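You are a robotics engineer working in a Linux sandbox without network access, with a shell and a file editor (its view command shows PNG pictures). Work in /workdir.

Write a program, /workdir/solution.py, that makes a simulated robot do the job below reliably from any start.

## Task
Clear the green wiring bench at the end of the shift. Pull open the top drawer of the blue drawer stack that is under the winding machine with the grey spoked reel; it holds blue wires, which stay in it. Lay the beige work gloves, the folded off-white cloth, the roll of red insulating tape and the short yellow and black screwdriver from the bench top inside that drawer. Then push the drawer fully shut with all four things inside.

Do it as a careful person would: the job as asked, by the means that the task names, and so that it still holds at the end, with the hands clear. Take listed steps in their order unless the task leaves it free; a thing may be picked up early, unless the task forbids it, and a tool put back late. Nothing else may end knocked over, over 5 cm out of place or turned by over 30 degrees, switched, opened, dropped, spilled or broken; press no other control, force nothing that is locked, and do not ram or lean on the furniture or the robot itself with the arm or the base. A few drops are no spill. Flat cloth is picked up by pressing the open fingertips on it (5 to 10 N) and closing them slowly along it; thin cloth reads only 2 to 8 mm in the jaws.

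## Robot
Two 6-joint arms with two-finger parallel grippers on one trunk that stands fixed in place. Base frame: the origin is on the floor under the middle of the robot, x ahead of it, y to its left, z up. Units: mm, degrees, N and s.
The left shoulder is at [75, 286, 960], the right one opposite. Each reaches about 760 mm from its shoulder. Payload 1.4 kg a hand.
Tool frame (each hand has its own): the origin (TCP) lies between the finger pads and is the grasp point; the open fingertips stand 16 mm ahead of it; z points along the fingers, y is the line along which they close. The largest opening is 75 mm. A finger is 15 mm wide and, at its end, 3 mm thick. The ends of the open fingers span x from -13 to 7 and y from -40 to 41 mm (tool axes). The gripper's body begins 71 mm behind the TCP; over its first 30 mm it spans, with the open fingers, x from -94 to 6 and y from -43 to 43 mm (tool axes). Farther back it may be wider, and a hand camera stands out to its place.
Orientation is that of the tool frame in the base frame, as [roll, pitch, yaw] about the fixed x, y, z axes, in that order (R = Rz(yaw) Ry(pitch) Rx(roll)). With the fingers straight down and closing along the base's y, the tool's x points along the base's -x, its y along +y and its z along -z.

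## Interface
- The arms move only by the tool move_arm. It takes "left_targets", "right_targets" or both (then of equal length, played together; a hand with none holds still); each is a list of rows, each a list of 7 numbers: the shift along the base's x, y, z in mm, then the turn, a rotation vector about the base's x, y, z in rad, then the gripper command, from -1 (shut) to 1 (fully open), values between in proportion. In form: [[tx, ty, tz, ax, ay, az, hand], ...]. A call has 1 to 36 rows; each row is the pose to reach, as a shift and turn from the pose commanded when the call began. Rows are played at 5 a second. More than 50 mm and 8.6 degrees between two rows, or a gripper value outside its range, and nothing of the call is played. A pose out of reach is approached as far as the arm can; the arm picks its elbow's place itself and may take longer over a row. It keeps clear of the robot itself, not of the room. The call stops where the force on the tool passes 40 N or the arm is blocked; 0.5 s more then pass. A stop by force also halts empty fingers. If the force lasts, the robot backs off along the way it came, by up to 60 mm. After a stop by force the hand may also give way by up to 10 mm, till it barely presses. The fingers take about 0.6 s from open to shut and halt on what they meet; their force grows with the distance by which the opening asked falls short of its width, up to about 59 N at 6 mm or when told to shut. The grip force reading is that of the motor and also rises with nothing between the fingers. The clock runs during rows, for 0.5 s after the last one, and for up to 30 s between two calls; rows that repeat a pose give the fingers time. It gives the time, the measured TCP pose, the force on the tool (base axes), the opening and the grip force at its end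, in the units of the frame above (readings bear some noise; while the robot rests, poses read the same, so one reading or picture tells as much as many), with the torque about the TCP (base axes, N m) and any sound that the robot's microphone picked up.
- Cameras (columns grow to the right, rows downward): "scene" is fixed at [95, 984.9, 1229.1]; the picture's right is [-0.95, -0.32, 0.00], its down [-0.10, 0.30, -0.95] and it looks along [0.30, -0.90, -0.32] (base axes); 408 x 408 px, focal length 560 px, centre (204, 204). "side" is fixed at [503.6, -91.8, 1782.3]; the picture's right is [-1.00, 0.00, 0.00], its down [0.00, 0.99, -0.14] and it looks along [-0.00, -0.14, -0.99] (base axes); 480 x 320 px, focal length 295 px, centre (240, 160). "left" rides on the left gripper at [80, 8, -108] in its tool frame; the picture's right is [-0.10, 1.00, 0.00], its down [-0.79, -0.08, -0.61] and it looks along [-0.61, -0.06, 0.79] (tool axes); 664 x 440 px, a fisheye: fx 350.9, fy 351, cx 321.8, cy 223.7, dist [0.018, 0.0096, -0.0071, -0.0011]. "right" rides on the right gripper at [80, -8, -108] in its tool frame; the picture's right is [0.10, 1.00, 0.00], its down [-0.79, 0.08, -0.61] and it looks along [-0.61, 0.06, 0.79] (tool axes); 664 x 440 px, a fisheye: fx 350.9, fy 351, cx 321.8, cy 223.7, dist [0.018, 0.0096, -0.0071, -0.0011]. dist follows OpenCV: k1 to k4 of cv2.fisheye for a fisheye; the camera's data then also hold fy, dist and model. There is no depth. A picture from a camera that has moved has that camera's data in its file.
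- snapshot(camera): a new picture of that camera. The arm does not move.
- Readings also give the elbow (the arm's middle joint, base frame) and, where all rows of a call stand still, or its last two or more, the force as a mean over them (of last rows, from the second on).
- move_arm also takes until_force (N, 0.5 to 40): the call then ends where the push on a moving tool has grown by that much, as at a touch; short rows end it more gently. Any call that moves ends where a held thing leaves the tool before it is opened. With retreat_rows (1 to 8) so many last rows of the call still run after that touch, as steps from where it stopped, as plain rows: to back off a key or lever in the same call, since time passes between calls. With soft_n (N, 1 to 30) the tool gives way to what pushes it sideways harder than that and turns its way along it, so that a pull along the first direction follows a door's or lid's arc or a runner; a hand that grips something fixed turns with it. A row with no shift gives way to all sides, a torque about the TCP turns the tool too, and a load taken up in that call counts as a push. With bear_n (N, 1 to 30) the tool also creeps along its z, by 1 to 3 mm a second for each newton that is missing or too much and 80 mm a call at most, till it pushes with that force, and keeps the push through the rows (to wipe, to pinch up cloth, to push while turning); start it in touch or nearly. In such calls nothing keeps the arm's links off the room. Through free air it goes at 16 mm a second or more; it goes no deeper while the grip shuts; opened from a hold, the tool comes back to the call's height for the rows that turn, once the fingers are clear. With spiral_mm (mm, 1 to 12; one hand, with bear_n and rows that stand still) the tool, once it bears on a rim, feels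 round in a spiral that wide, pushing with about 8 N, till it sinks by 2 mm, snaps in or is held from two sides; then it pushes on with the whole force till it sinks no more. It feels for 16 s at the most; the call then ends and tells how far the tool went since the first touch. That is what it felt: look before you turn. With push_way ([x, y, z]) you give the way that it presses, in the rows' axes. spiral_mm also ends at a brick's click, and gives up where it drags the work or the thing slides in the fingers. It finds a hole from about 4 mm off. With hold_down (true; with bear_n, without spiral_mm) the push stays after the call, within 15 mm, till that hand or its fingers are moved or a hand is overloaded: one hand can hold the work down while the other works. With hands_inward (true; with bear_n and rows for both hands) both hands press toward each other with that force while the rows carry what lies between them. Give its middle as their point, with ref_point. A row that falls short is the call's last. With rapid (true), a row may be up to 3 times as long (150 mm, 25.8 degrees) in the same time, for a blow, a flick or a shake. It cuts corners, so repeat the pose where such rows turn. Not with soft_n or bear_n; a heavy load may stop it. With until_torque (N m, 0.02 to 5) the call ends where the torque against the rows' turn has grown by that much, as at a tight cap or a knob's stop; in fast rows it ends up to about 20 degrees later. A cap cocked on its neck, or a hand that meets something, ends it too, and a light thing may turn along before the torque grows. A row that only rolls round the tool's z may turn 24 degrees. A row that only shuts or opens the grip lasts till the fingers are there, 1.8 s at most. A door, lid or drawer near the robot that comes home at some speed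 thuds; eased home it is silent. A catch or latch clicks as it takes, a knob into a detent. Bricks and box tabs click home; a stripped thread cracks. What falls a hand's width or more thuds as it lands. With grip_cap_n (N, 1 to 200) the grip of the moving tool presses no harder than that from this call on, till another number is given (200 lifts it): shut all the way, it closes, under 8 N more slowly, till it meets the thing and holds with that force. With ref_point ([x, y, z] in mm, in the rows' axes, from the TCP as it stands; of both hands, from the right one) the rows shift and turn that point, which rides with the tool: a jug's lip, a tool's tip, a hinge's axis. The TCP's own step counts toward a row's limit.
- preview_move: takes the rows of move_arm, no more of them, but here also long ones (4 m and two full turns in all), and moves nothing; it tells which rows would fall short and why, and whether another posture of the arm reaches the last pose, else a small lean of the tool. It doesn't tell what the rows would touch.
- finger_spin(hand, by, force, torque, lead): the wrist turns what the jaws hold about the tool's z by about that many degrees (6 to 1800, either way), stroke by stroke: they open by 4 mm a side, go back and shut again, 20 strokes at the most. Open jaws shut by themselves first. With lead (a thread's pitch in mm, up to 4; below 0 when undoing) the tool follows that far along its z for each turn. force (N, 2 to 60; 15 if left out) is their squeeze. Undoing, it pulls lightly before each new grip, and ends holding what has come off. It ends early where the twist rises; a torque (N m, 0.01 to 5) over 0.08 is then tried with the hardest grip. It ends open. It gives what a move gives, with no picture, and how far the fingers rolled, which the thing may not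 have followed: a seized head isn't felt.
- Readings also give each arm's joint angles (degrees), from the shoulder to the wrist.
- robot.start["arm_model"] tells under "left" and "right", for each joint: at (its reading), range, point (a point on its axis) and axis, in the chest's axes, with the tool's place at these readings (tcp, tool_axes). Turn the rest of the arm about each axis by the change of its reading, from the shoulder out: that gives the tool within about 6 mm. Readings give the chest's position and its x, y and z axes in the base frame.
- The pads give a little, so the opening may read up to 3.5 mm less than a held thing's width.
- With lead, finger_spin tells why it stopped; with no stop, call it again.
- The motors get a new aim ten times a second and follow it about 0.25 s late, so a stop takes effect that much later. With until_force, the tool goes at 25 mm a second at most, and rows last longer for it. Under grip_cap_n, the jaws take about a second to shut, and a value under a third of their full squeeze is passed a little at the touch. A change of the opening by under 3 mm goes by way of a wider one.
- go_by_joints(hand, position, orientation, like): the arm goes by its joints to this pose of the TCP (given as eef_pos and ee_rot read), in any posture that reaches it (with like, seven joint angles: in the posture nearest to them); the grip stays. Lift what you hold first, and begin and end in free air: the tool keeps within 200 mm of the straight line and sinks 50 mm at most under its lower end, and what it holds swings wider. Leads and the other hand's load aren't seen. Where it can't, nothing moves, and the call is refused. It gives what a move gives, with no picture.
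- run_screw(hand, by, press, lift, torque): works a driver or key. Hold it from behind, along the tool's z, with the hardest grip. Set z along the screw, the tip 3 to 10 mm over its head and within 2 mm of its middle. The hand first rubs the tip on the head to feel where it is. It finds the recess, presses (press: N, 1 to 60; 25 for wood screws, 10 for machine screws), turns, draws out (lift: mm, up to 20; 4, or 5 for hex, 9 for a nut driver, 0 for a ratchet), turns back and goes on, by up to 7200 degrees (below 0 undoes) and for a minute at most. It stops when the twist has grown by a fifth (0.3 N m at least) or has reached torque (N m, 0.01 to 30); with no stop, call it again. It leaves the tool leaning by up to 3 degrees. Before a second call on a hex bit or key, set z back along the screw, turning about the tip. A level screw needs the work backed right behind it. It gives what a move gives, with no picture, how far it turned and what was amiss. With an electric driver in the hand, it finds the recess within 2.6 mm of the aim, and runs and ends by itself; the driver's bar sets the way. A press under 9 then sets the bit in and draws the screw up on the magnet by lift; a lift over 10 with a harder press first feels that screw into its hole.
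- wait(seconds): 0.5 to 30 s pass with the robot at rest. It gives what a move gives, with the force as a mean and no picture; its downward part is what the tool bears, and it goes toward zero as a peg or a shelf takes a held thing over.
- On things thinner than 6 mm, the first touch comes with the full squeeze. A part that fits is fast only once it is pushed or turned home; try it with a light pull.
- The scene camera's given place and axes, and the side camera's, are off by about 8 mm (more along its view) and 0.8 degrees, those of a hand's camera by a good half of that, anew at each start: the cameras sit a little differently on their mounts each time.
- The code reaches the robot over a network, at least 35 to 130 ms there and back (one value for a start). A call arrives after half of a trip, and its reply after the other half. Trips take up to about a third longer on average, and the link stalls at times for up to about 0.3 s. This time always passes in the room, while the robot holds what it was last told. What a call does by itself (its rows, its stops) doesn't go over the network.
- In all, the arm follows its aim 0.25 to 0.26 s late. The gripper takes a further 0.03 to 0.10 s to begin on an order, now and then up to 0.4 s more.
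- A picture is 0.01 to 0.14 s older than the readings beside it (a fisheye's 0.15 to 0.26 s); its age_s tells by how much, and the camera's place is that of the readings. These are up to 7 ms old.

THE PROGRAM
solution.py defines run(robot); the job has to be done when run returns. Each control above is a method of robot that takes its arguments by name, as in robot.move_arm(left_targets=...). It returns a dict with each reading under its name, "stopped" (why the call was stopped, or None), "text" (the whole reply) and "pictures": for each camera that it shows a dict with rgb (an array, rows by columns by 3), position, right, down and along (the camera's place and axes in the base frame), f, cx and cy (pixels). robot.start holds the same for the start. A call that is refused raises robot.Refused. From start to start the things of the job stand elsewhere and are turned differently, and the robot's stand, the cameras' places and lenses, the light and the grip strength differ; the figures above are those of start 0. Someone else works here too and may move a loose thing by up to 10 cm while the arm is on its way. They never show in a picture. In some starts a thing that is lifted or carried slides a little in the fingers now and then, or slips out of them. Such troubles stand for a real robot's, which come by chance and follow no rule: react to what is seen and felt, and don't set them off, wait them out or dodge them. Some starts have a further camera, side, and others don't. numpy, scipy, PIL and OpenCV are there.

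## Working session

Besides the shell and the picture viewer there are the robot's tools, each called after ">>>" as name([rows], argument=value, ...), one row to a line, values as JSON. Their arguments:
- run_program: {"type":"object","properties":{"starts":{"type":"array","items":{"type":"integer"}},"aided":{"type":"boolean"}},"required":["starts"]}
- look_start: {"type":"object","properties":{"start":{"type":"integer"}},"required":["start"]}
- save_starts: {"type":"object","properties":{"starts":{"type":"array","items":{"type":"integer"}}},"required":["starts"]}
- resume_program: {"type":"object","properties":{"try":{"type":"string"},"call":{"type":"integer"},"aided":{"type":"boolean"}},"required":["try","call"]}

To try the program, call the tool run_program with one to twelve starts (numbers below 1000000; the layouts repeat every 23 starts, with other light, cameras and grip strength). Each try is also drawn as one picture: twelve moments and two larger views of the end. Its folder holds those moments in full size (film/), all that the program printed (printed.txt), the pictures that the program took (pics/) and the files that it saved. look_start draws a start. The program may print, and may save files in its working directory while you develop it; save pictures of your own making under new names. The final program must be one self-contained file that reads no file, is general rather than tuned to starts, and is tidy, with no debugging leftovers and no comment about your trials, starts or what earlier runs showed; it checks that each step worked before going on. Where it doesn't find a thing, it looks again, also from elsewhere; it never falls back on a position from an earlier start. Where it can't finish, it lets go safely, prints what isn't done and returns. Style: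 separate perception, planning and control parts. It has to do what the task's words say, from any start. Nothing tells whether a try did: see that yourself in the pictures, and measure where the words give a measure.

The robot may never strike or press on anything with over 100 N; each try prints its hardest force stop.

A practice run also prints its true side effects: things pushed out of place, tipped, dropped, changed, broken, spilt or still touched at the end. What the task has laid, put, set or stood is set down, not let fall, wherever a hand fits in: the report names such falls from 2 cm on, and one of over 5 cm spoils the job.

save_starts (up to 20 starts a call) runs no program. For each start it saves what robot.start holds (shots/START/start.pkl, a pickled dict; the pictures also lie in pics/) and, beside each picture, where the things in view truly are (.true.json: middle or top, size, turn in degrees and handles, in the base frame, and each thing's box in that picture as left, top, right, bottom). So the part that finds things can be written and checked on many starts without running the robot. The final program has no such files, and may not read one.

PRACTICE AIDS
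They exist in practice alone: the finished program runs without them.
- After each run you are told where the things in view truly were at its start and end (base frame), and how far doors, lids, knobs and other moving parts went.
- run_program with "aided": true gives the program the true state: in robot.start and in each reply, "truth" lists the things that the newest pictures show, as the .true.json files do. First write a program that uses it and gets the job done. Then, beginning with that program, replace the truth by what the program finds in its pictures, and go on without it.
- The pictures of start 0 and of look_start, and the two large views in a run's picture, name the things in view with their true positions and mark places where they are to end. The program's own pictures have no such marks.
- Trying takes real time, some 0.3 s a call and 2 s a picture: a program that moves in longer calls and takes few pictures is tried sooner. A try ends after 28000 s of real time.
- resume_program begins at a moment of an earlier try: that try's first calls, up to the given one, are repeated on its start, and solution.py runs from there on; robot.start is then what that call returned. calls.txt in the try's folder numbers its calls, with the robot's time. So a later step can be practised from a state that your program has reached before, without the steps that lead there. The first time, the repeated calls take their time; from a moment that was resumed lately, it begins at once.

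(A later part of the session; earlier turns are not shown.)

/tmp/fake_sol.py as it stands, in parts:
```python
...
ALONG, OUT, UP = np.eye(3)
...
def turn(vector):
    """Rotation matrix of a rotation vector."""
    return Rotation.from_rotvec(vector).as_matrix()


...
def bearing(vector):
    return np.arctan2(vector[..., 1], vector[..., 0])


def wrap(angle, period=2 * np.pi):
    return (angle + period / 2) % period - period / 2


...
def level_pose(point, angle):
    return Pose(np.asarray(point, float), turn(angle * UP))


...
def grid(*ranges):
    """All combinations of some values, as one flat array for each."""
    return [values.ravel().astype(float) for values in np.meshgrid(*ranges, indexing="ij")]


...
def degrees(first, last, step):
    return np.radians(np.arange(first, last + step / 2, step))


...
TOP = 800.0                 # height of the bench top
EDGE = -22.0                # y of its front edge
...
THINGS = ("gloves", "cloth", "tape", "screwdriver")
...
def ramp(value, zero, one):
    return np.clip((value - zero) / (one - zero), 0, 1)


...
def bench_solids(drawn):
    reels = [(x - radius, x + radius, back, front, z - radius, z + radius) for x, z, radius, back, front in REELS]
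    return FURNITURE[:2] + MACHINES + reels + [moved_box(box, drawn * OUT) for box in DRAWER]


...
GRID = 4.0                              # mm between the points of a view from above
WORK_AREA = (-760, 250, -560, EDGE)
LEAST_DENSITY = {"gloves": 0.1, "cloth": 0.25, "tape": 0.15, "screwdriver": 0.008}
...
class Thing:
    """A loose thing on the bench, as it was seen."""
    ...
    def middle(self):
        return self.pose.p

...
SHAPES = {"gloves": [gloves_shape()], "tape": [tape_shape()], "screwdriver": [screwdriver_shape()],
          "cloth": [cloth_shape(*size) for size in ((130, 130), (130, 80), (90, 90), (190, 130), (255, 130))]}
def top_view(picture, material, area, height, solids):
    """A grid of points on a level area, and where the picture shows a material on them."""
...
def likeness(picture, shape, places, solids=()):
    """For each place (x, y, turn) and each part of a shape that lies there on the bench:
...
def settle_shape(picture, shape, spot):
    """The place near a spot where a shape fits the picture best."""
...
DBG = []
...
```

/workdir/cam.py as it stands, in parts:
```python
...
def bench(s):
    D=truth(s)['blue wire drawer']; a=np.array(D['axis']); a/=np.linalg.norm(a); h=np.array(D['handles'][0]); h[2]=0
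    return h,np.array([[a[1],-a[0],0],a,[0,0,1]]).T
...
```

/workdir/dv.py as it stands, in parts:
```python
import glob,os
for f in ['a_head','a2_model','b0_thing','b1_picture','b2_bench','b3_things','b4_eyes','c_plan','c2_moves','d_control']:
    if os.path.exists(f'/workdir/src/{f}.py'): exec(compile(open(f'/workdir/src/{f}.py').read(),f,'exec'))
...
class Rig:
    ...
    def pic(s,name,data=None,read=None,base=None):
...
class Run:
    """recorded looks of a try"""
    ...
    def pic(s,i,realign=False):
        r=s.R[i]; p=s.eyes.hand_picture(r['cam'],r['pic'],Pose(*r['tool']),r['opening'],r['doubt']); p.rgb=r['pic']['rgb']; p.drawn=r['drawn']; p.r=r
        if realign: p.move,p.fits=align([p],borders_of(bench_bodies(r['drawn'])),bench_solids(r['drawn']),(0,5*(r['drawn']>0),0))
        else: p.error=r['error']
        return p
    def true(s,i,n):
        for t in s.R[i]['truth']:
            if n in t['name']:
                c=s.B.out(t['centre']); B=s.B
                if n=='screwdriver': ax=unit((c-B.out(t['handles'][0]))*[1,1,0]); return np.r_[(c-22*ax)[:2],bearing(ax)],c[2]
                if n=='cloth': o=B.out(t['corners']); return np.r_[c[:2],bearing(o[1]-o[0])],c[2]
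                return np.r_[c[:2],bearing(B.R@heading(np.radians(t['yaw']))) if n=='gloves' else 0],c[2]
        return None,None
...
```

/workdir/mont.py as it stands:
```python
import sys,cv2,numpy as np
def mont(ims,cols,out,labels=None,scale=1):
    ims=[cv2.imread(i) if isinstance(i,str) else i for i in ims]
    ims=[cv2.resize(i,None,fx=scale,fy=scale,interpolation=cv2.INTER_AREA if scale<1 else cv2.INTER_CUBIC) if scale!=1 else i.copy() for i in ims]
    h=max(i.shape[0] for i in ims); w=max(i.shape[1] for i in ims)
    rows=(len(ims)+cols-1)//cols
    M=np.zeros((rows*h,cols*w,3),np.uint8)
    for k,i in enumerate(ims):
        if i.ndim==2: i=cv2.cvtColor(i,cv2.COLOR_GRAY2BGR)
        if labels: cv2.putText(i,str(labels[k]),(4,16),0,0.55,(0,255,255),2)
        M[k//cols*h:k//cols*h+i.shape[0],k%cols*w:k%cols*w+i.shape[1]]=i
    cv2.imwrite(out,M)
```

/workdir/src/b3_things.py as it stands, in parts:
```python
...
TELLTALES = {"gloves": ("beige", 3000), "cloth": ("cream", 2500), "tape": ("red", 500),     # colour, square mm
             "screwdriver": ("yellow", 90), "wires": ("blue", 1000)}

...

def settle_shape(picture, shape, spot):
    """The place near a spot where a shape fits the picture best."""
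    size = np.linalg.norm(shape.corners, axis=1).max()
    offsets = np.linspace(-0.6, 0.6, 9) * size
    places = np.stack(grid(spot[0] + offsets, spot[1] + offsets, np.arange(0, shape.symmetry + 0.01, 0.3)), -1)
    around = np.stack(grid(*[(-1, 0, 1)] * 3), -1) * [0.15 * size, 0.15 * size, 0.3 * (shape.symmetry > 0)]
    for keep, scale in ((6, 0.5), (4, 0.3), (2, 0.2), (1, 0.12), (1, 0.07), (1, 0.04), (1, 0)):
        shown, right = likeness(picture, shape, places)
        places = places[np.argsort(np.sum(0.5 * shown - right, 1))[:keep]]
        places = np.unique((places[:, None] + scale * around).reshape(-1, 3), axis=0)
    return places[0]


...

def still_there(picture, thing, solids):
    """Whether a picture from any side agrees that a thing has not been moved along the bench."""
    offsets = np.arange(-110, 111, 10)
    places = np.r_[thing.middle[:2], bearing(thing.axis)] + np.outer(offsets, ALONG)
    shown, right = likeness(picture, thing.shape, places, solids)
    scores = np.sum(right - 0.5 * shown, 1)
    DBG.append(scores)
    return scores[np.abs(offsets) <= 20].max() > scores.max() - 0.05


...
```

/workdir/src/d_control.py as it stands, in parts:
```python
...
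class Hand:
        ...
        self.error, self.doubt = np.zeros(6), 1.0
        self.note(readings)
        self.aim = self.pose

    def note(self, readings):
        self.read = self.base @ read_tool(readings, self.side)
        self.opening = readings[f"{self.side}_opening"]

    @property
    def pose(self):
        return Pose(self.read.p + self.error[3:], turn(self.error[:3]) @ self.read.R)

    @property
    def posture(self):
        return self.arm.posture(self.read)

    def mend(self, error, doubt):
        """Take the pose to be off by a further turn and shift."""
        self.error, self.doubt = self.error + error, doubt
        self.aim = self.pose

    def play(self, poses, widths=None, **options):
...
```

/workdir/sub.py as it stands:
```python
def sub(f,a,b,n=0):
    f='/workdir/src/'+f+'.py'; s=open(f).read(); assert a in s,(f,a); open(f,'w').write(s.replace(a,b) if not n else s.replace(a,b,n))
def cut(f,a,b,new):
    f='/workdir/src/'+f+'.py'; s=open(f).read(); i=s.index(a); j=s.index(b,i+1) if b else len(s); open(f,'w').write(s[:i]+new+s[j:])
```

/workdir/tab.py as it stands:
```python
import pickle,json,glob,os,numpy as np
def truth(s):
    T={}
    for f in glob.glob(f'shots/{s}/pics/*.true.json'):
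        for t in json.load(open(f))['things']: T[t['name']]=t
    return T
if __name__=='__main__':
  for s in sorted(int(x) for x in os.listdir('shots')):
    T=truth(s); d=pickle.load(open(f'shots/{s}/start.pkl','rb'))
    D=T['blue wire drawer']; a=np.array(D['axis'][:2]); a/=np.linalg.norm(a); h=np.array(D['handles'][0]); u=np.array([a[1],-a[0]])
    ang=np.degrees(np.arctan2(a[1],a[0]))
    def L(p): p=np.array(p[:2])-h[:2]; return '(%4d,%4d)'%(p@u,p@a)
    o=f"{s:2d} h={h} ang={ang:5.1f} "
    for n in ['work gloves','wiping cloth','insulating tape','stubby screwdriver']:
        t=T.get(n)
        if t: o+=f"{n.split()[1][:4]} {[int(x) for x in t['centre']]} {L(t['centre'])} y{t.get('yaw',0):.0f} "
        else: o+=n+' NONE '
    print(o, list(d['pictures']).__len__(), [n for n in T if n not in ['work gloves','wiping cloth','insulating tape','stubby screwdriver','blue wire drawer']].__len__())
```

```bash
cd /workdir; python - <<'EOF'
from sub import *
cut('b3_things','def settle_shape','def still_there','''def settle_shape(picture, shape, places):
    """The place near one of some places where a shape fits the picture best and lies on the bench."""
    size = np.linalg.norm(shape.corners, axis=1).max()
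    around = np.stack(grid(*[(-1, 0, 1)] * 3), -1) * [0.15 * size, 0.15 * size, 0.3 * (shape.symmetry > 0)]
    for keep, scale in ((8, 0.5), (5, 0.3), (3, 0.2), (1, 0.12), (1, 0.07), (1, 0.04), (1, 0)):
        shown, right = likeness(picture, shape, places)
        front = places[:, 1] + np.max(turn(places[:, 2:] * UP)[:, 1] @ shape.corners.T, 1)
        places = places[np.argsort(np.sum(0.5 * shown - right, 1) + ramp(front - EDGE, 50, 90))[:keep]]
        places = np.unique((places[:, None] + scale * around).reshape(-1, 3), axis=0)
    return places[0]


def fit_thing(picture, shape, places, solids, least_shown):
    """A thing of a shape near one of some places, and how well it looks like one (0 if too little shows)."""
    place = settle_shape(picture, shape, places)
    shown, right = (values[0] for values in likeness(picture, shape, place[None], solids))
    matches = (right + 0.01) / (shown + 0.02)
    enough = min(shown[0], shown.mean()) > least_shown and shown.min() > least_shown - 0.45 and place[1] < EDGE
    DBG.append((place, shown, matches))
    return Thing(level_pose([*place[:2], TOP], place[2]), shape), enough * (matches.mean() + matches[0]) / 2


def find_thing(picture, name, solids):
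    """A thing that the picture shows well, anywhere on the bench, or None."""
    best, best_score = None, 0.72
    for rank, shape in enumerate(SHAPES[name]):
        points, mask = top_view(picture, shape.parts[0][0], WORK_AREA, TOP + shape.height / 2, solids)
        size = np.linalg.norm(shape.corners, axis=1).max()
        density = ndimage.gaussian_filter(mask.astype(float), size / 3 / GRID)
        peaks = (density == ndimage.maximum_filter(density, int(size / GRID))) & (density > LEAST_DENSITY[name])
        for spot in points[peaks][np.argsort(-density[peaks])][:3]:
            offsets = np.linspace(-0.6, 0.6, 9) * size
            places = np.stack(grid(spot[0] + offsets, spot[1] + offsets, np.arange(0, shape.symmetry + 0.01, 0.3)), -1)
            thing, score = fit_thing(picture, shape, places, solids, 0.75)
            if score - 0.1 * (rank > 0) > best_score:
                best, best_score = thing, score - 0.1 * (rank > 0)
        if best_score > 0.8:
            break
    return best


def track_thing(picture, thing, solids):
    """A thing where the picture shows it, at least in part, close to where it was seen before; or None."""
    turns = (-0.25, 0, 0.25) if thing.shape.symmetry else [0]
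    places = np.stack(grid(np.arange(-18, 19, 6), np.arange(-18, 19, 6), turns), -1) + thing.place
    seen, score = fit_thing(picture, thing.shape, places, solids, 0.42)
    return seen if score > 0.72 else None


''')
sub('b3_things','''    @property
    def outline(self):''','''    @property
    def place(self):
        return np.r_[self.middle[:2], bearing(self.axis)]

    @property
    def outline(self):''')
sub('b3_things','np.r_[thing.middle[:2], bearing(thing.axis)] + np.outer','thing.place + np.outer')
sub('b3_things','"wires": ("blue", 1000)','"wires": ("violet", 1500)')
sub('b1_picture','''            "wood":''','''            "violet": ramp(blue + 0.3 * red, 0.12, 0.26),
            "wood":''')
EOF
cat > t21.py <<'EOF'
from dv import *
import dv,sys
def err(th,t): e=th.place-t; return np.r_[e[:2],np.degrees(wrap(e[2],th.shape.symmetry or 1e-9))]
for name in sys.argv[1].split(','):
  g=Run(name); ids=eval(sys.argv[2]) if len(sys.argv)>2 and sys.argv[2] else range(len(g.R)); V=len(sys.argv)>3
  for i in ids:
    p=g.pic(i); sol=bench_solids(p.drawn); out=''; gl=[]
    for n in THINGS:
        t,z=g.true(i,n)
        if p.r['held'] in THINGS: continue
        on=t is not None and 790<z<822
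        dv.DBG.clear(); th=find_thing(p,n,sol+gl); D=list(dv.DBG); vis=likeness(p,SHAPES[n][0],t[None],sol)[0][0] if on else np.zeros(1)
        tr=None
        if on and vis.mean()>.3: dv.DBG.clear(); tr=track_thing(p,Thing(level_pose([*t[:2]+[9,-7],TOP],t[2]+.1),SHAPES[n][0]),sol+gl); D+=dv.DBG
        if th or vis.mean()>.3:
            f=lambda a:'%.0f,%.0f,%.0f'%tuple(err(a,t)) if a and on else ('FALSE%s'%a.place if a else '-')
            out+=f' {n[:2]}[{vis.mean():.1f}] {f(th)}/{f(tr)}'
            if V and (not th and vis.min()>.75 or not tr and vis.mean()>.5): out+=''.join('\n     %s %s %s'%(d[0],d[1].round(2).tolist(),d[2].round(2).tolist()) for d in D[:1]+D[-1:])+'\n'
        if n=='gloves' and on: gl=[Thing(level_pose([*t[:2],TOP],t[2]),SHAPES[n][0]).box]
    if out: print(f'{g.n}:{i}',out,flush=True)
EOF
(python t21.py 012_start4 > /tmp/a.txt & python t21.py 012_start18 "list(range(4,16))+[17,18,19,23,24,28,29,30,31,35,36,47,48,49,51,52,65,67,68,70,71,73,74,77,78,80,83,84]" > /tmp/b.txt; wait); cat /tmp/a.txt /tmp/b.txt
```

```text
4:0  ta[0.8] -/-2,17,-0
4:1  ta[0.9] -/-1,17,-0
4:2  gl[0.4] -/-3,-35,10 ta[1.0] -/2,13,-0
4:4  gl[0.5] -/4,-10,5
4:6  gl[1.0] -5,-7,-1/-16,-7,-2 cl[0.9] -1,1,-1/0,1,0 ta[1.0] 2,1,0/1,1,-0 sc[1.0] -/2,-3,-19
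4:7  gl[1.0] -4,-7,-1/-13,-6,-2 cl[0.9] 1,1,1/1,0,-1 ta[1.0] 2,1,0/2,1,-0 sc[1.0] 3,-3,-18/3,-3,-18
4:8  gl[1.0] 3,-1,3/5,-5,-2 cl[1.0] 1,1,-2/-1,2,0 ta[0.9] 0,-2,0/-0,-2,-0 sc[1.0] -0,-2,-4/0,-2,-3
4:9  gl[1.0] -5,3,2/-6,1,1 cl[0.7] 27,-1,85/5,0,-2 ta[0.8] 2,-0,0/3,-2,-0
4:10  gl[0.7] -/2,-12,23 ta[0.6] -/-
4:11  gl[1.0] -6,1,3/-6,2,2 cl[0.8] 4,-0,-1/5,-1,-2 ta[0.7] -/3,-2,-0
4:12  gl[0.7] -/6,-21,13 ta[0.7] -/-
4:13  gl[1.0] -6,0,3/-7,-0,0 cl[0.8] 4,1,-3/5,0,-2 ta[0.7] -/3,-1,-0
4:14  gl[0.7] -/9,-17,19 ta[0.7] -/-
4:15  ta[0.9] -/0,-0,-0
4:16  cl[1.0] 1,-2,2/1,-2,2 sc[0.9] -1,-3,4/-2,-4,3
4:17  cl[0.9] -2,-1,1/-2,0,0 sc[0.5] -/-0,-2,-5
4:20  ta[1.0] -0,-1,0/-1,-2,-0
4:21  ta[1.0] -1,-1,0/-0,-1,-0
4:23  sc[0.6] -/7,4,-14
4:25  sc[1.0] -0,-3,-1/-0,-3,-1
4:26  sc[1.0] -1,-2,-2/-2,-2,-2
18:4  gl[0.9] -5,-7,0/-5,-7,0 cl[0.8] -10,-1,-2/-10,2,1 ta[1.0] 3,1,0/3,1,-0
18:5  gl[0.9] -4,-6,-1/-4,-7,-1 cl[0.8] -10,-0,-3/-11,-0,-3 ta[1.0] 3,1,0/3,1,-0
18:6  gl[0.7] -/6,10,8 cl[0.9] -1,2,-1/-1,2,0 sc[1.0] -0,-2,-1/-1,-2,-1
18:7  cl[1.0] 3,1,-4/4,3,-2 sc[1.0] 7,-1,-9/7,-1,-10
18:8  cl[0.9] 3,-0,-1/2,-2,-1
18:9  gl[0.8] -/2,5,6 cl[1.0] 1,-2,3/4,-3,2 sc[1.0] -/-1,-2,-1
18:10  gl[0.8] 4,10,8/5,8,6 cl[0.9] 4,-4,2/3,-5,3
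18:11  gl[0.6] -/- cl[0.9] -3,-3,-6/-3,-3,-4 sc[0.5] -/0,-1,-2
18:12  gl[0.9] 3,-5,-2/3,-4,-2 cl[0.8] -9,-20,88/7,-2,-1 ta[1.0] -0,-1,0/-1,-0,-0 sc[0.6] -/3,-1,-6
18:13  gl[0.9] 4,10,7/4,10,8 cl[0.8] 7,-6,3/5,-6,1 ta[0.3] -/-
18:14  gl[0.6] -/- cl[0.9] -2,-3,-5/-3,-3,-3 sc[0.4] -/1,-1,-4
18:15  gl[1.0] 2,-1,3/4,-4,-1 cl[0.9] 7,-3,-0/4,-6,0 ta[1.0] -2,-1,0/-1,-1,-0 sc[0.7] -/3,-1,-5
18:17  gl[0.7] -/- cl[0.7] -5,5,3/9,-9,0
18:18  gl[0.9] 5,11,8/5,11,8 cl[0.7] 3,-32,88/19,-16,-1 ta[0.9] -2,-1,0/-3,0,-0
18:19  gl[0.7] -/- cl[0.7] 1,-29,83/13,-18,-5
18:23  gl[1.0] -9,-0,2/-8,-0,2 cl[1.0] -20,-0,3/1,-3,2 ta[1.0] -2,-0,0/-2,-1,-0 sc[0.7] -/6,-1,-13
18:24  gl[0.8] -3,-9,1/2,-7,1 cl[0.7] -/- ta[1.0] -5,-1,0/-5,0,-0
18:28  gl[0.9] 4,-4,-1/1,0,2 cl[1.0] 5,-2,2/3,-4,3 sc[1.0] -/2,-1,0
18:29  gl[0.3] -/- cl[1.0] 5,-1,1/5,1,1 sc[1.0] -/4,-1,-2
18:30  gl[0.5] -/-4,-0,2
18:31  gl[0.5] -/- cl[1.0] 6,-3,1/5,-2,2 sc[1.0] 3,-1,-7/6,-1,-4
18:35  gl[0.5] -/- cl[1.0] 6,-2,1/5,-2,2 sc[1.0] 6,-1,-4/5,-1,-4
18:36  gl[1.0] 2,4,3/5,-3,-1 cl[1.0] 5,-3,3/5,-3,3 sc[1.0] -/1,-1,-1
18:47  gl[0.5] -/- cl[1.0] 6,-3,0/5,-1,1 sc[1.0] 6,-1,-4/6,-1,-4
18:48  gl[1.0] -3,1,3/-5,1,1 cl[0.7] -2,24,2/-1,-3,1 sc[0.7] -/-2,-3,-6
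18:49  gl[0.5] -/- cl[0.9] 2,-3,3/3,-4,3 sc[0.8] -0,-2,-3/-1,-2,-3
18:51  sc[0.9] 6,-2,5/2,-0,1
18:52  gl[1.0] 13,-7,1/13,-8,1 cl[1.0] 4,-4,5/5,-3,3 sc[0.9] -/2,-0,1
18:65  gl[0.5] -/- cl[0.9] 4,-4,1/5,-5,2 sc[0.9] 1,-2,-1/2,-2,-1
18:67  cl[0.3] -/- sc[1.0] 3,-1,2/2,-1,1
18:68  gl[1.0] -3,-7,-1/-4,-7,-1 cl[1.0] -11,15,4/6,-0,1 sc[0.5] -/8,1,-11
18:70  gl[1.0] 2,-3,-1/5,5,4 cl[0.7] -/3,-4,4 sc[0.4] -/-
18:71  cl[0.7] -7,-13,86/0,-5,4 sc[0.4] -/-
18:73  sc[0.6] -/2,-2,5
18:74  gl[1.0] -12,2,-1/-10,3,2 cl[0.7] -/2,-0,0
18:77  cl[1.0] 3,-4,2/2,-5,3
18:78  cl[0.9] -2,-3,-0/1,1,1 sc[0.4] -/-
18:80  cl[0.8] 6,-3,2/5,-5,3
18:83  sc[0.9] -1,-1,-1/-1,-2,-3
18:84  sc[1.0] 0,-0,-2/2,1,0
```

```bash
cd /workdir && ls && wc -l src/*.py && cat src/a_head.py src/a2_model.py
```

```text
cam.py
dv.py
e1.py
e2.py
e3.py
e4.py
f.sed
fake.py
kin.py
lg.sh
mk.sh
mont.py
ov.py
pics
pr.sh
runs
shots
solution.py
src
src_old1
src_old2
src_old3
start0
sub.py
t1.py
t10.py
t11.py
t12.py
t13.py
t14.py
t15.py
t16.py
t17.py
t18.py
t19.py
t2.py
t20.py
t21.py
t3.py
t4.py
t5.py
t6.py
t7.py
t8.py
t9.py
tab.py
v
vw.py
   57 src/a2_model.py
  143 src/a_head.py
  243 src/b1_picture.py
   83 src/b2_bench.py
  231 src/b3_things.py
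   42 src/b4_eyes.py
  247 src/c2_moves.py
  200 src/c_plan.py
  132 src/d_control.py
  393 src/e_job.py
   85 src/x_dev.py
 1856 total
"""Clear the wiring bench: open the drawer, lay four things in it, push it shut.

Parts: geometry helpers, perception, planning, control, and the job itself.
Units are mm, degrees in the constants and radians inside.

The bench frame has its origin on the floor under the middle of the shut
drawer's handle, x along the bench (to the left for one who faces it), y out of
the bench along the drawer's runners and z up.
"""
import contextlib
import itertools
from dataclasses import dataclass, replace

import cv2
import numpy as np
from scipy import ndimage, optimize
from scipy.spatial.transform import Rotation

# =============================================================================
# Geometry helpers
# =============================================================================

ALONG, OUT, UP = np.eye(3)


class Failure(Exception):
    """A step of the job cannot be done."""


class Setback(Exception):
    """A step of the job did not work, and may be tried again."""


def unit(v):
    v = np.asarray(v, float)
    return v / np.maximum(np.linalg.norm(v, axis=-1, keepdims=True), 1e-12)


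def turn(vector):
    """Rotation matrix of a rotation vector."""
    return Rotation.from_rotvec(vector).as_matrix()


def turn_vector(matrix):
    return Rotation.from_matrix(matrix).as_rotvec()


def heading(angle):
    """Level unit vector(s) at an angle from the x axis."""
    angle = np.asarray(angle, float)
    return np.stack([np.cos(angle), np.sin(angle), np.zeros_like(angle)], -1)


def bearing(vector):
    return np.arctan2(vector[..., 1], vector[..., 0])


def wrap(angle, period=2 * np.pi):
    return (angle + period / 2) % period - period / 2


@dataclass
class Pose:
    """A frame: its origin p and its axes, the columns of R."""
    p: np.ndarray
    R: np.ndarray

    def out(self, points):
        return np.asarray(points, float) @ self.R.T + self.p

    def into(self, points):
        return (np.asarray(points, float) - self.p) @ self.R

    def __matmul__(self, other):
        return Pose(self.out(other.p), self.R @ other.R)

    def inverse(self):
        return Pose(-self.p @ self.R, self.R.T)

    def shifted(self, shift):
        return Pose(self.p + shift, self.R)

    def backed(self, distance):
        return self.shifted(-distance * self.R[:, 2])

    def toward(self, other, part):
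        swing = turn_vector(other.R @ self.R.T)
        return Pose(self.p + part * (other.p - self.p), turn(part * swing) @ self.R)

    def gap(self, other):
        """Distance and angle to another pose."""
        return np.linalg.norm(other.p - self.p), np.linalg.norm(turn_vector(other.R @ self.R.T))


def level_pose(point, angle):
    return Pose(np.asarray(point, float), turn(angle * UP))


def tool_axes(way, closing):
    """Orientation with the fingers along one direction, closing as near as can be along another."""
    z = unit(way)
    y = unit(closing - z * np.sum(closing * z, -1, keepdims=True))
    return np.stack([np.cross(y, z), y, np.broadcast_to(z, y.shape)], -1)


def leaning(azimuth, tilt, roll=0.0):
    """Orientations with the fingers tilted from straight down toward an azimuth.

    With no roll they close along a level line, and the camera is on the lower side.
    """
    azimuth, tilt, roll = np.broadcast_arrays(azimuth, tilt, roll)
    way = heading(azimuth) * np.sin(tilt)[..., None] - UP * np.cos(tilt)[..., None]
    level = heading(azimuth + np.pi / 2)
    return tool_axes(way, level * np.cos(roll)[..., None] + np.cross(way, level) * np.sin(roll)[..., None])


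def moved_box(box, shift):
    return tuple(np.add(box, np.repeat(shift, 2)))


def box_round(points, margin=0.0):
    return tuple(np.ravel([np.min(points, 0) - margin, np.max(points, 0) + margin], order="F"))


def box_middle(box):
    return np.reshape(box, (3, 2)).mean(1)


def grid(*ranges):
    """All combinations of some values, as one flat array for each."""
    return [values.ravel().astype(float) for values in np.meshgrid(*ranges, indexing="ij")]


def level_grid(area, height, step):
    """Points on a level area (x, x, y, y), in rows."""
    x, y = np.meshgrid(np.arange(area[0], area[1] + 1e-6, step), np.arange(area[2], area[3] + 1e-6, step))
    return np.stack([x, y, np.full_like(x, height)], -1)


def degrees(first, last, step):
    return np.radians(np.arange(first, last + step / 2, step))


# =============================================================================
# The work place and the robot (boxes are x, x, y, y, z, z)
# =============================================================================

TOP = 800.0                 # height of the bench top
EDGE = -22.0                # y of its front edge
HANDLE = 699.0              # height of the drawer's handle
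FLOOR = 605.0               # height of the drawer's floor
INSIDE = (-200, 200, -460, -55)     # of the shut drawer
PULLS = (380, 350, 320, 300, 280)   # how far the drawer may be drawn; its runners end at 400

MAT = (-1500, 252, -712, -23.5, 795.5, TOP)
BOARD = (-1500, 256, -23, EDGE, 759, 795.5)         # the wooden edge under the mat
LABELS = [(-75, 75, -35, -35, 715, 744), (-75, 75, -35, -35, 552, 581)]     # of the top drawer and the next
STACK = (-238, 241, -51, -35, 98, 592)              # fronts of the lower drawers
BAR = (88, 6.2)                                     # a handle's half length and radius
HANDLES = (536, 163)                                # height of the second handle, and drop to the next
FLANGE = (-228.6, -247, 998, 109)                   # middle and radius of the wooden reel's face
FURNITURE = [(-1600, 1200, -750, EDGE, 759, TOP),   # bench top
             (-238, 800, -700, -35, 0, 760),        # drawer stacks
             (-95, 95, -35, 8, 0, 545)]             # handles of the lower drawers
DRAWER = [(-238, 239, -52, -35, 590, 747), (-220, 220, -460, -35, 595, FLOOR),  # front, floor
          (-220, -200, -460, -35, 595, 737), (200, 220, -460, -35, 595, 737)]   # sides
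MACHINES = [(-338.5, 220, -440, -201, TOP, 819),      # winder: plate
            (-767, -570, -458, -143.5, TOP, 838),     # crimper: plate
            (-90, 0, -355, -255, 820, 965),         # winder: counter
            (95, 165, -280, -185, 1040, 1110),      # winder: crank
            (-745, -615, -440, -320, 840, 1140),    # crimper: column
            (-745, -615, -440, -165, 940, 1140),    # crimper: head
            (-665, -595, -540, -270, 1120, 1400),   # crimper: reel
            (310, 620, -480, -130, TOP, 930)]       # heater on the next bench
REELS = [(-228, 1000, 112, -385, -245), (125, 1000, 108, -385, -265)]   # x, z, radius, y, y

FINGER = np.array([(-44, 0, -38.5), (-7.6, 0, 15.3), (4.9, 0, 15.9), (7.3, 1.6, 14.2),      # its outline, from
                   (7.7, 6.2, -13.3), (7.7, 21.7, -50.5), (8.5, 22.6, -59.6)])              # the pad's plane
MOUNT_SPREAD = (0.008, 4.0)     # how far a pose may be off: radians and mm
FIXED_SPREAD = (0.014, 8.0)
HAND_SPREAD = (0.045, 6.0)
EDGE_NOISE = 2.5                # pixels

TRUNK = [(-90, 162, -438, 438, 785, 853), (-70, 70, -70, 70, 0, 785),   # in the base frame
         (-85, -20, -32, 32, 850, 2000)]
BENCH_AREAS = [(-130, 170, -195, -25), (-620, -360, -195, -25), (-400, -120, -195, -25),     # its free parts
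               (-565, -345, -420, -195), (60, 250, -195, -25), (-760, -560, -140, -25)]
THINGS = ("gloves", "cloth", "tape", "screwdriver")
GRIPS = {"handle": (5, 20), "gloves": (12, 42), "cloth": (1.2, 25),     # openings that tell a good grip
         "tape": (52, 68), "screwdriver": (24, 42)}
HANG = 115.0                # how far the cloth hangs below the TCP
SIDES = ("left", "right")
CAMERA = np.array([80.0, 0.0, -108.0])  # about where a hand's camera is, in the tool frame
FULL_OPENING = 75.0
TIP = np.array([-3.0, 0.0, 16.0])       # the middle of the fingers' ends, in the tool frame
REST = {"left": np.radians([75, 105, 100, 80, 0, 0]), "right": np.radians([-75, 105, 100, 80, 0, 0])}
NO_LOAD = np.zeros((0, 4))
JOINT_WEIGHTS = np.array([500.0, 450.0, 400.0, 260.0, 200.0, 140.0])    # mm of travel for a radian
```

```bash
cd /workdir && cat src/d_control.py
```

```text
# =============================================================================
# Control
# =============================================================================

class Hand:
    """One arm with its gripper. Poses are in the bench frame.

    aim is where the tool is told to be, pose where it is: as read, and mended
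    by what its camera last found to be amiss with the readings.
    """
    MAX_ROWS = 36

    def __init__(self, robot, side, base, readings):
        self.robot, self.side, self.base = robot, side, base
        self.arm = Arm(robot.start, side, base)
        self.width = FULL_OPENING
        self.held, self.load = None, NO_LOAD
        self.error, self.doubt = np.zeros(6), 1.0
        self.note(readings)
        self.aim = self.pose

    def note(self, readings):
        self.read = self.base @ read_tool(readings, self.side)
        self.opening = readings[f"{self.side}_opening"]

    @property
    def pose(self):
        return Pose(self.read.p + self.error[3:], turn(self.error[:3]) @ self.read.R)

    @property
    def posture(self):
        return self.arm.posture(self.read)

    def mend(self, error, doubt):
        """Take the pose to be off by a further turn and shift."""
        self.error, self.doubt = self.error + error, doubt
        self.aim = self.pose

    def play(self, poses, widths=None, **options):
        """Run through poses, a row each."""
        widths = [self.width] * len(poses) if widths is None else widths
        for first in range(0, len(poses), self.MAX_ROWS):
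            part, before = slice(first, first + self.MAX_ROWS), self.posture
            rows = [[*(pose.p - self.aim.p) @ self.base.R, *turn_vector(pose.R @ self.aim.R.T) @ self.base.R,
                     2 * width / FULL_OPENING - 1] for pose, width in zip(poses[part], widths[part])]
            reply = self.robot.move_arm(**{f"{self.side}_targets": np.round(rows, 5).tolist()}, **options)
            self.note(reply)
            self.aim, self.width = poses[part][-1], widths[part][-1]
            self.doubt = min(self.doubt + travel(before, self.posture) / 500, 1.0)
            if reply["stopped"] or any("out of reach" in key for key in reply):
                self.aim = self.pose
            if self.held and self.opening < self.least_opening:
                name, self.held, self.load = self.held, None, NO_LOAD
                raise Setback(f"the {name} slipped from the fingers")
            if reply["stopped"]:
                raise Setback(f"the {self.side} arm was stopped: {reply['stopped']}")

    def along(self, goals, step=20.0, **options):
        """Go in straight lines through some poses."""
        poses = [self.aim]
        for goal in goals:
            start = poses[-1]
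            distance, angle = start.gap(goal)
            count = int(max(distance / step, angle / 0.09)) + 1
            poses += [start.toward(goal, (i + 1) / count) for i in range(count)]
        self.play(poses[1:], **options)

    def shift(self, shift, step=20.0, **options):
        self.along([self.aim.shifted(shift)], step, **options)

    def press(self, way, free, most, give=5.5, step=7.0):
        """Go along way until the tool is held back by give. Returns by how much it is, or 0.

        Friction swamps light forces, so a touch is told from how far the tool trails
        its aim: the first stretch is free of touch and shows how far it does in free air.
        """
        self.shift(free * way, 8.0 if free < 60 else 14.0)
        trails = [(self.aim.p - self.pose.p) @ way]
        for _ in range(int(np.ceil((most - free) / step))):
            self.shift(step * way, 7.1 if step > 5 else 2.1)
            trails.append((self.aim.p - self.pose.p) @ way)
            held_back = trails[-1] - min(trails[-2 - int(give / step + 1):])
            self.trails = trails
            if held_back > give:
                return held_back
        return 0.0

    def follow(self, route, step=35.0):
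        """Go along a route of postures, easing in and out."""
        self.mend(-self.error, 1.0)
        f = self.arm.frames(np.vstack([between(a, b, 3.0) for a, b in zip(route, route[1:])]))
        turns = np.linalg.norm(turn_vector(f["R"][1:] @ np.swapaxes(f["R"][:-1], 1, 2)), axis=1)
        shifts = np.linalg.norm(np.diff(f["p"], axis=0), axis=1)
        rows = np.r_[0, np.cumsum(np.maximum(shifts / step, turns / 0.11))]
        speeds = np.ones(int(rows[-1]) + 2)
        speeds[[0, -1]] = 0.5
        marks = np.searchsorted(rows, np.cumsum(speeds) / speeds.sum() * rows[-1]).clip(0, len(rows) - 1)
        self.play([Pose(f["p"][i], f["R"][i]) for i in marks])

    def settle(self, goal, tolerance=1.5, tries=2):
        """Take up what the soft joints leave between the aim and the pose."""
        for _ in range(tries):
            distance, angle = self.pose.gap(goal)
            if distance < tolerance and angle < 0.02:
                break
            self.aim = self.pose
            self.along([goal])
        self.aim = goal

    def set_width(self, width, rows=2):
        if width != self.width:
            self.play([self.aim] * rows, [width] * rows)

    def grip(self, name, force, rows=5):
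        """Shut the fingers on a thing with a force at the most, and check that they hold it."""
        widths = np.linspace(self.width, 0, rows) if rows > 5 else np.zeros(rows)
        self.play([self.aim] * rows, list(widths), grip_cap_n=force)
        self.least_opening, most = GRIPS[name]
        if not self.least_opening < self.opening < most:
            raise Setback(f"the fingers did not get the {name}")
        self.held, self.least_opening = name, 0.6 * self.least_opening

    def let_go(self, width):
        self.held, self.load = None, NO_LOAD
        self.set_width(min(width, FULL_OPENING), 3)


def read_tool(reply, side):
    rotation = Rotation.from_euler("xyz", reply[f"{side}_ee_rot"], degrees=True)
    return Pose(np.array(reply[f"{side}_eef_pos"]), rotation.as_matrix())
```

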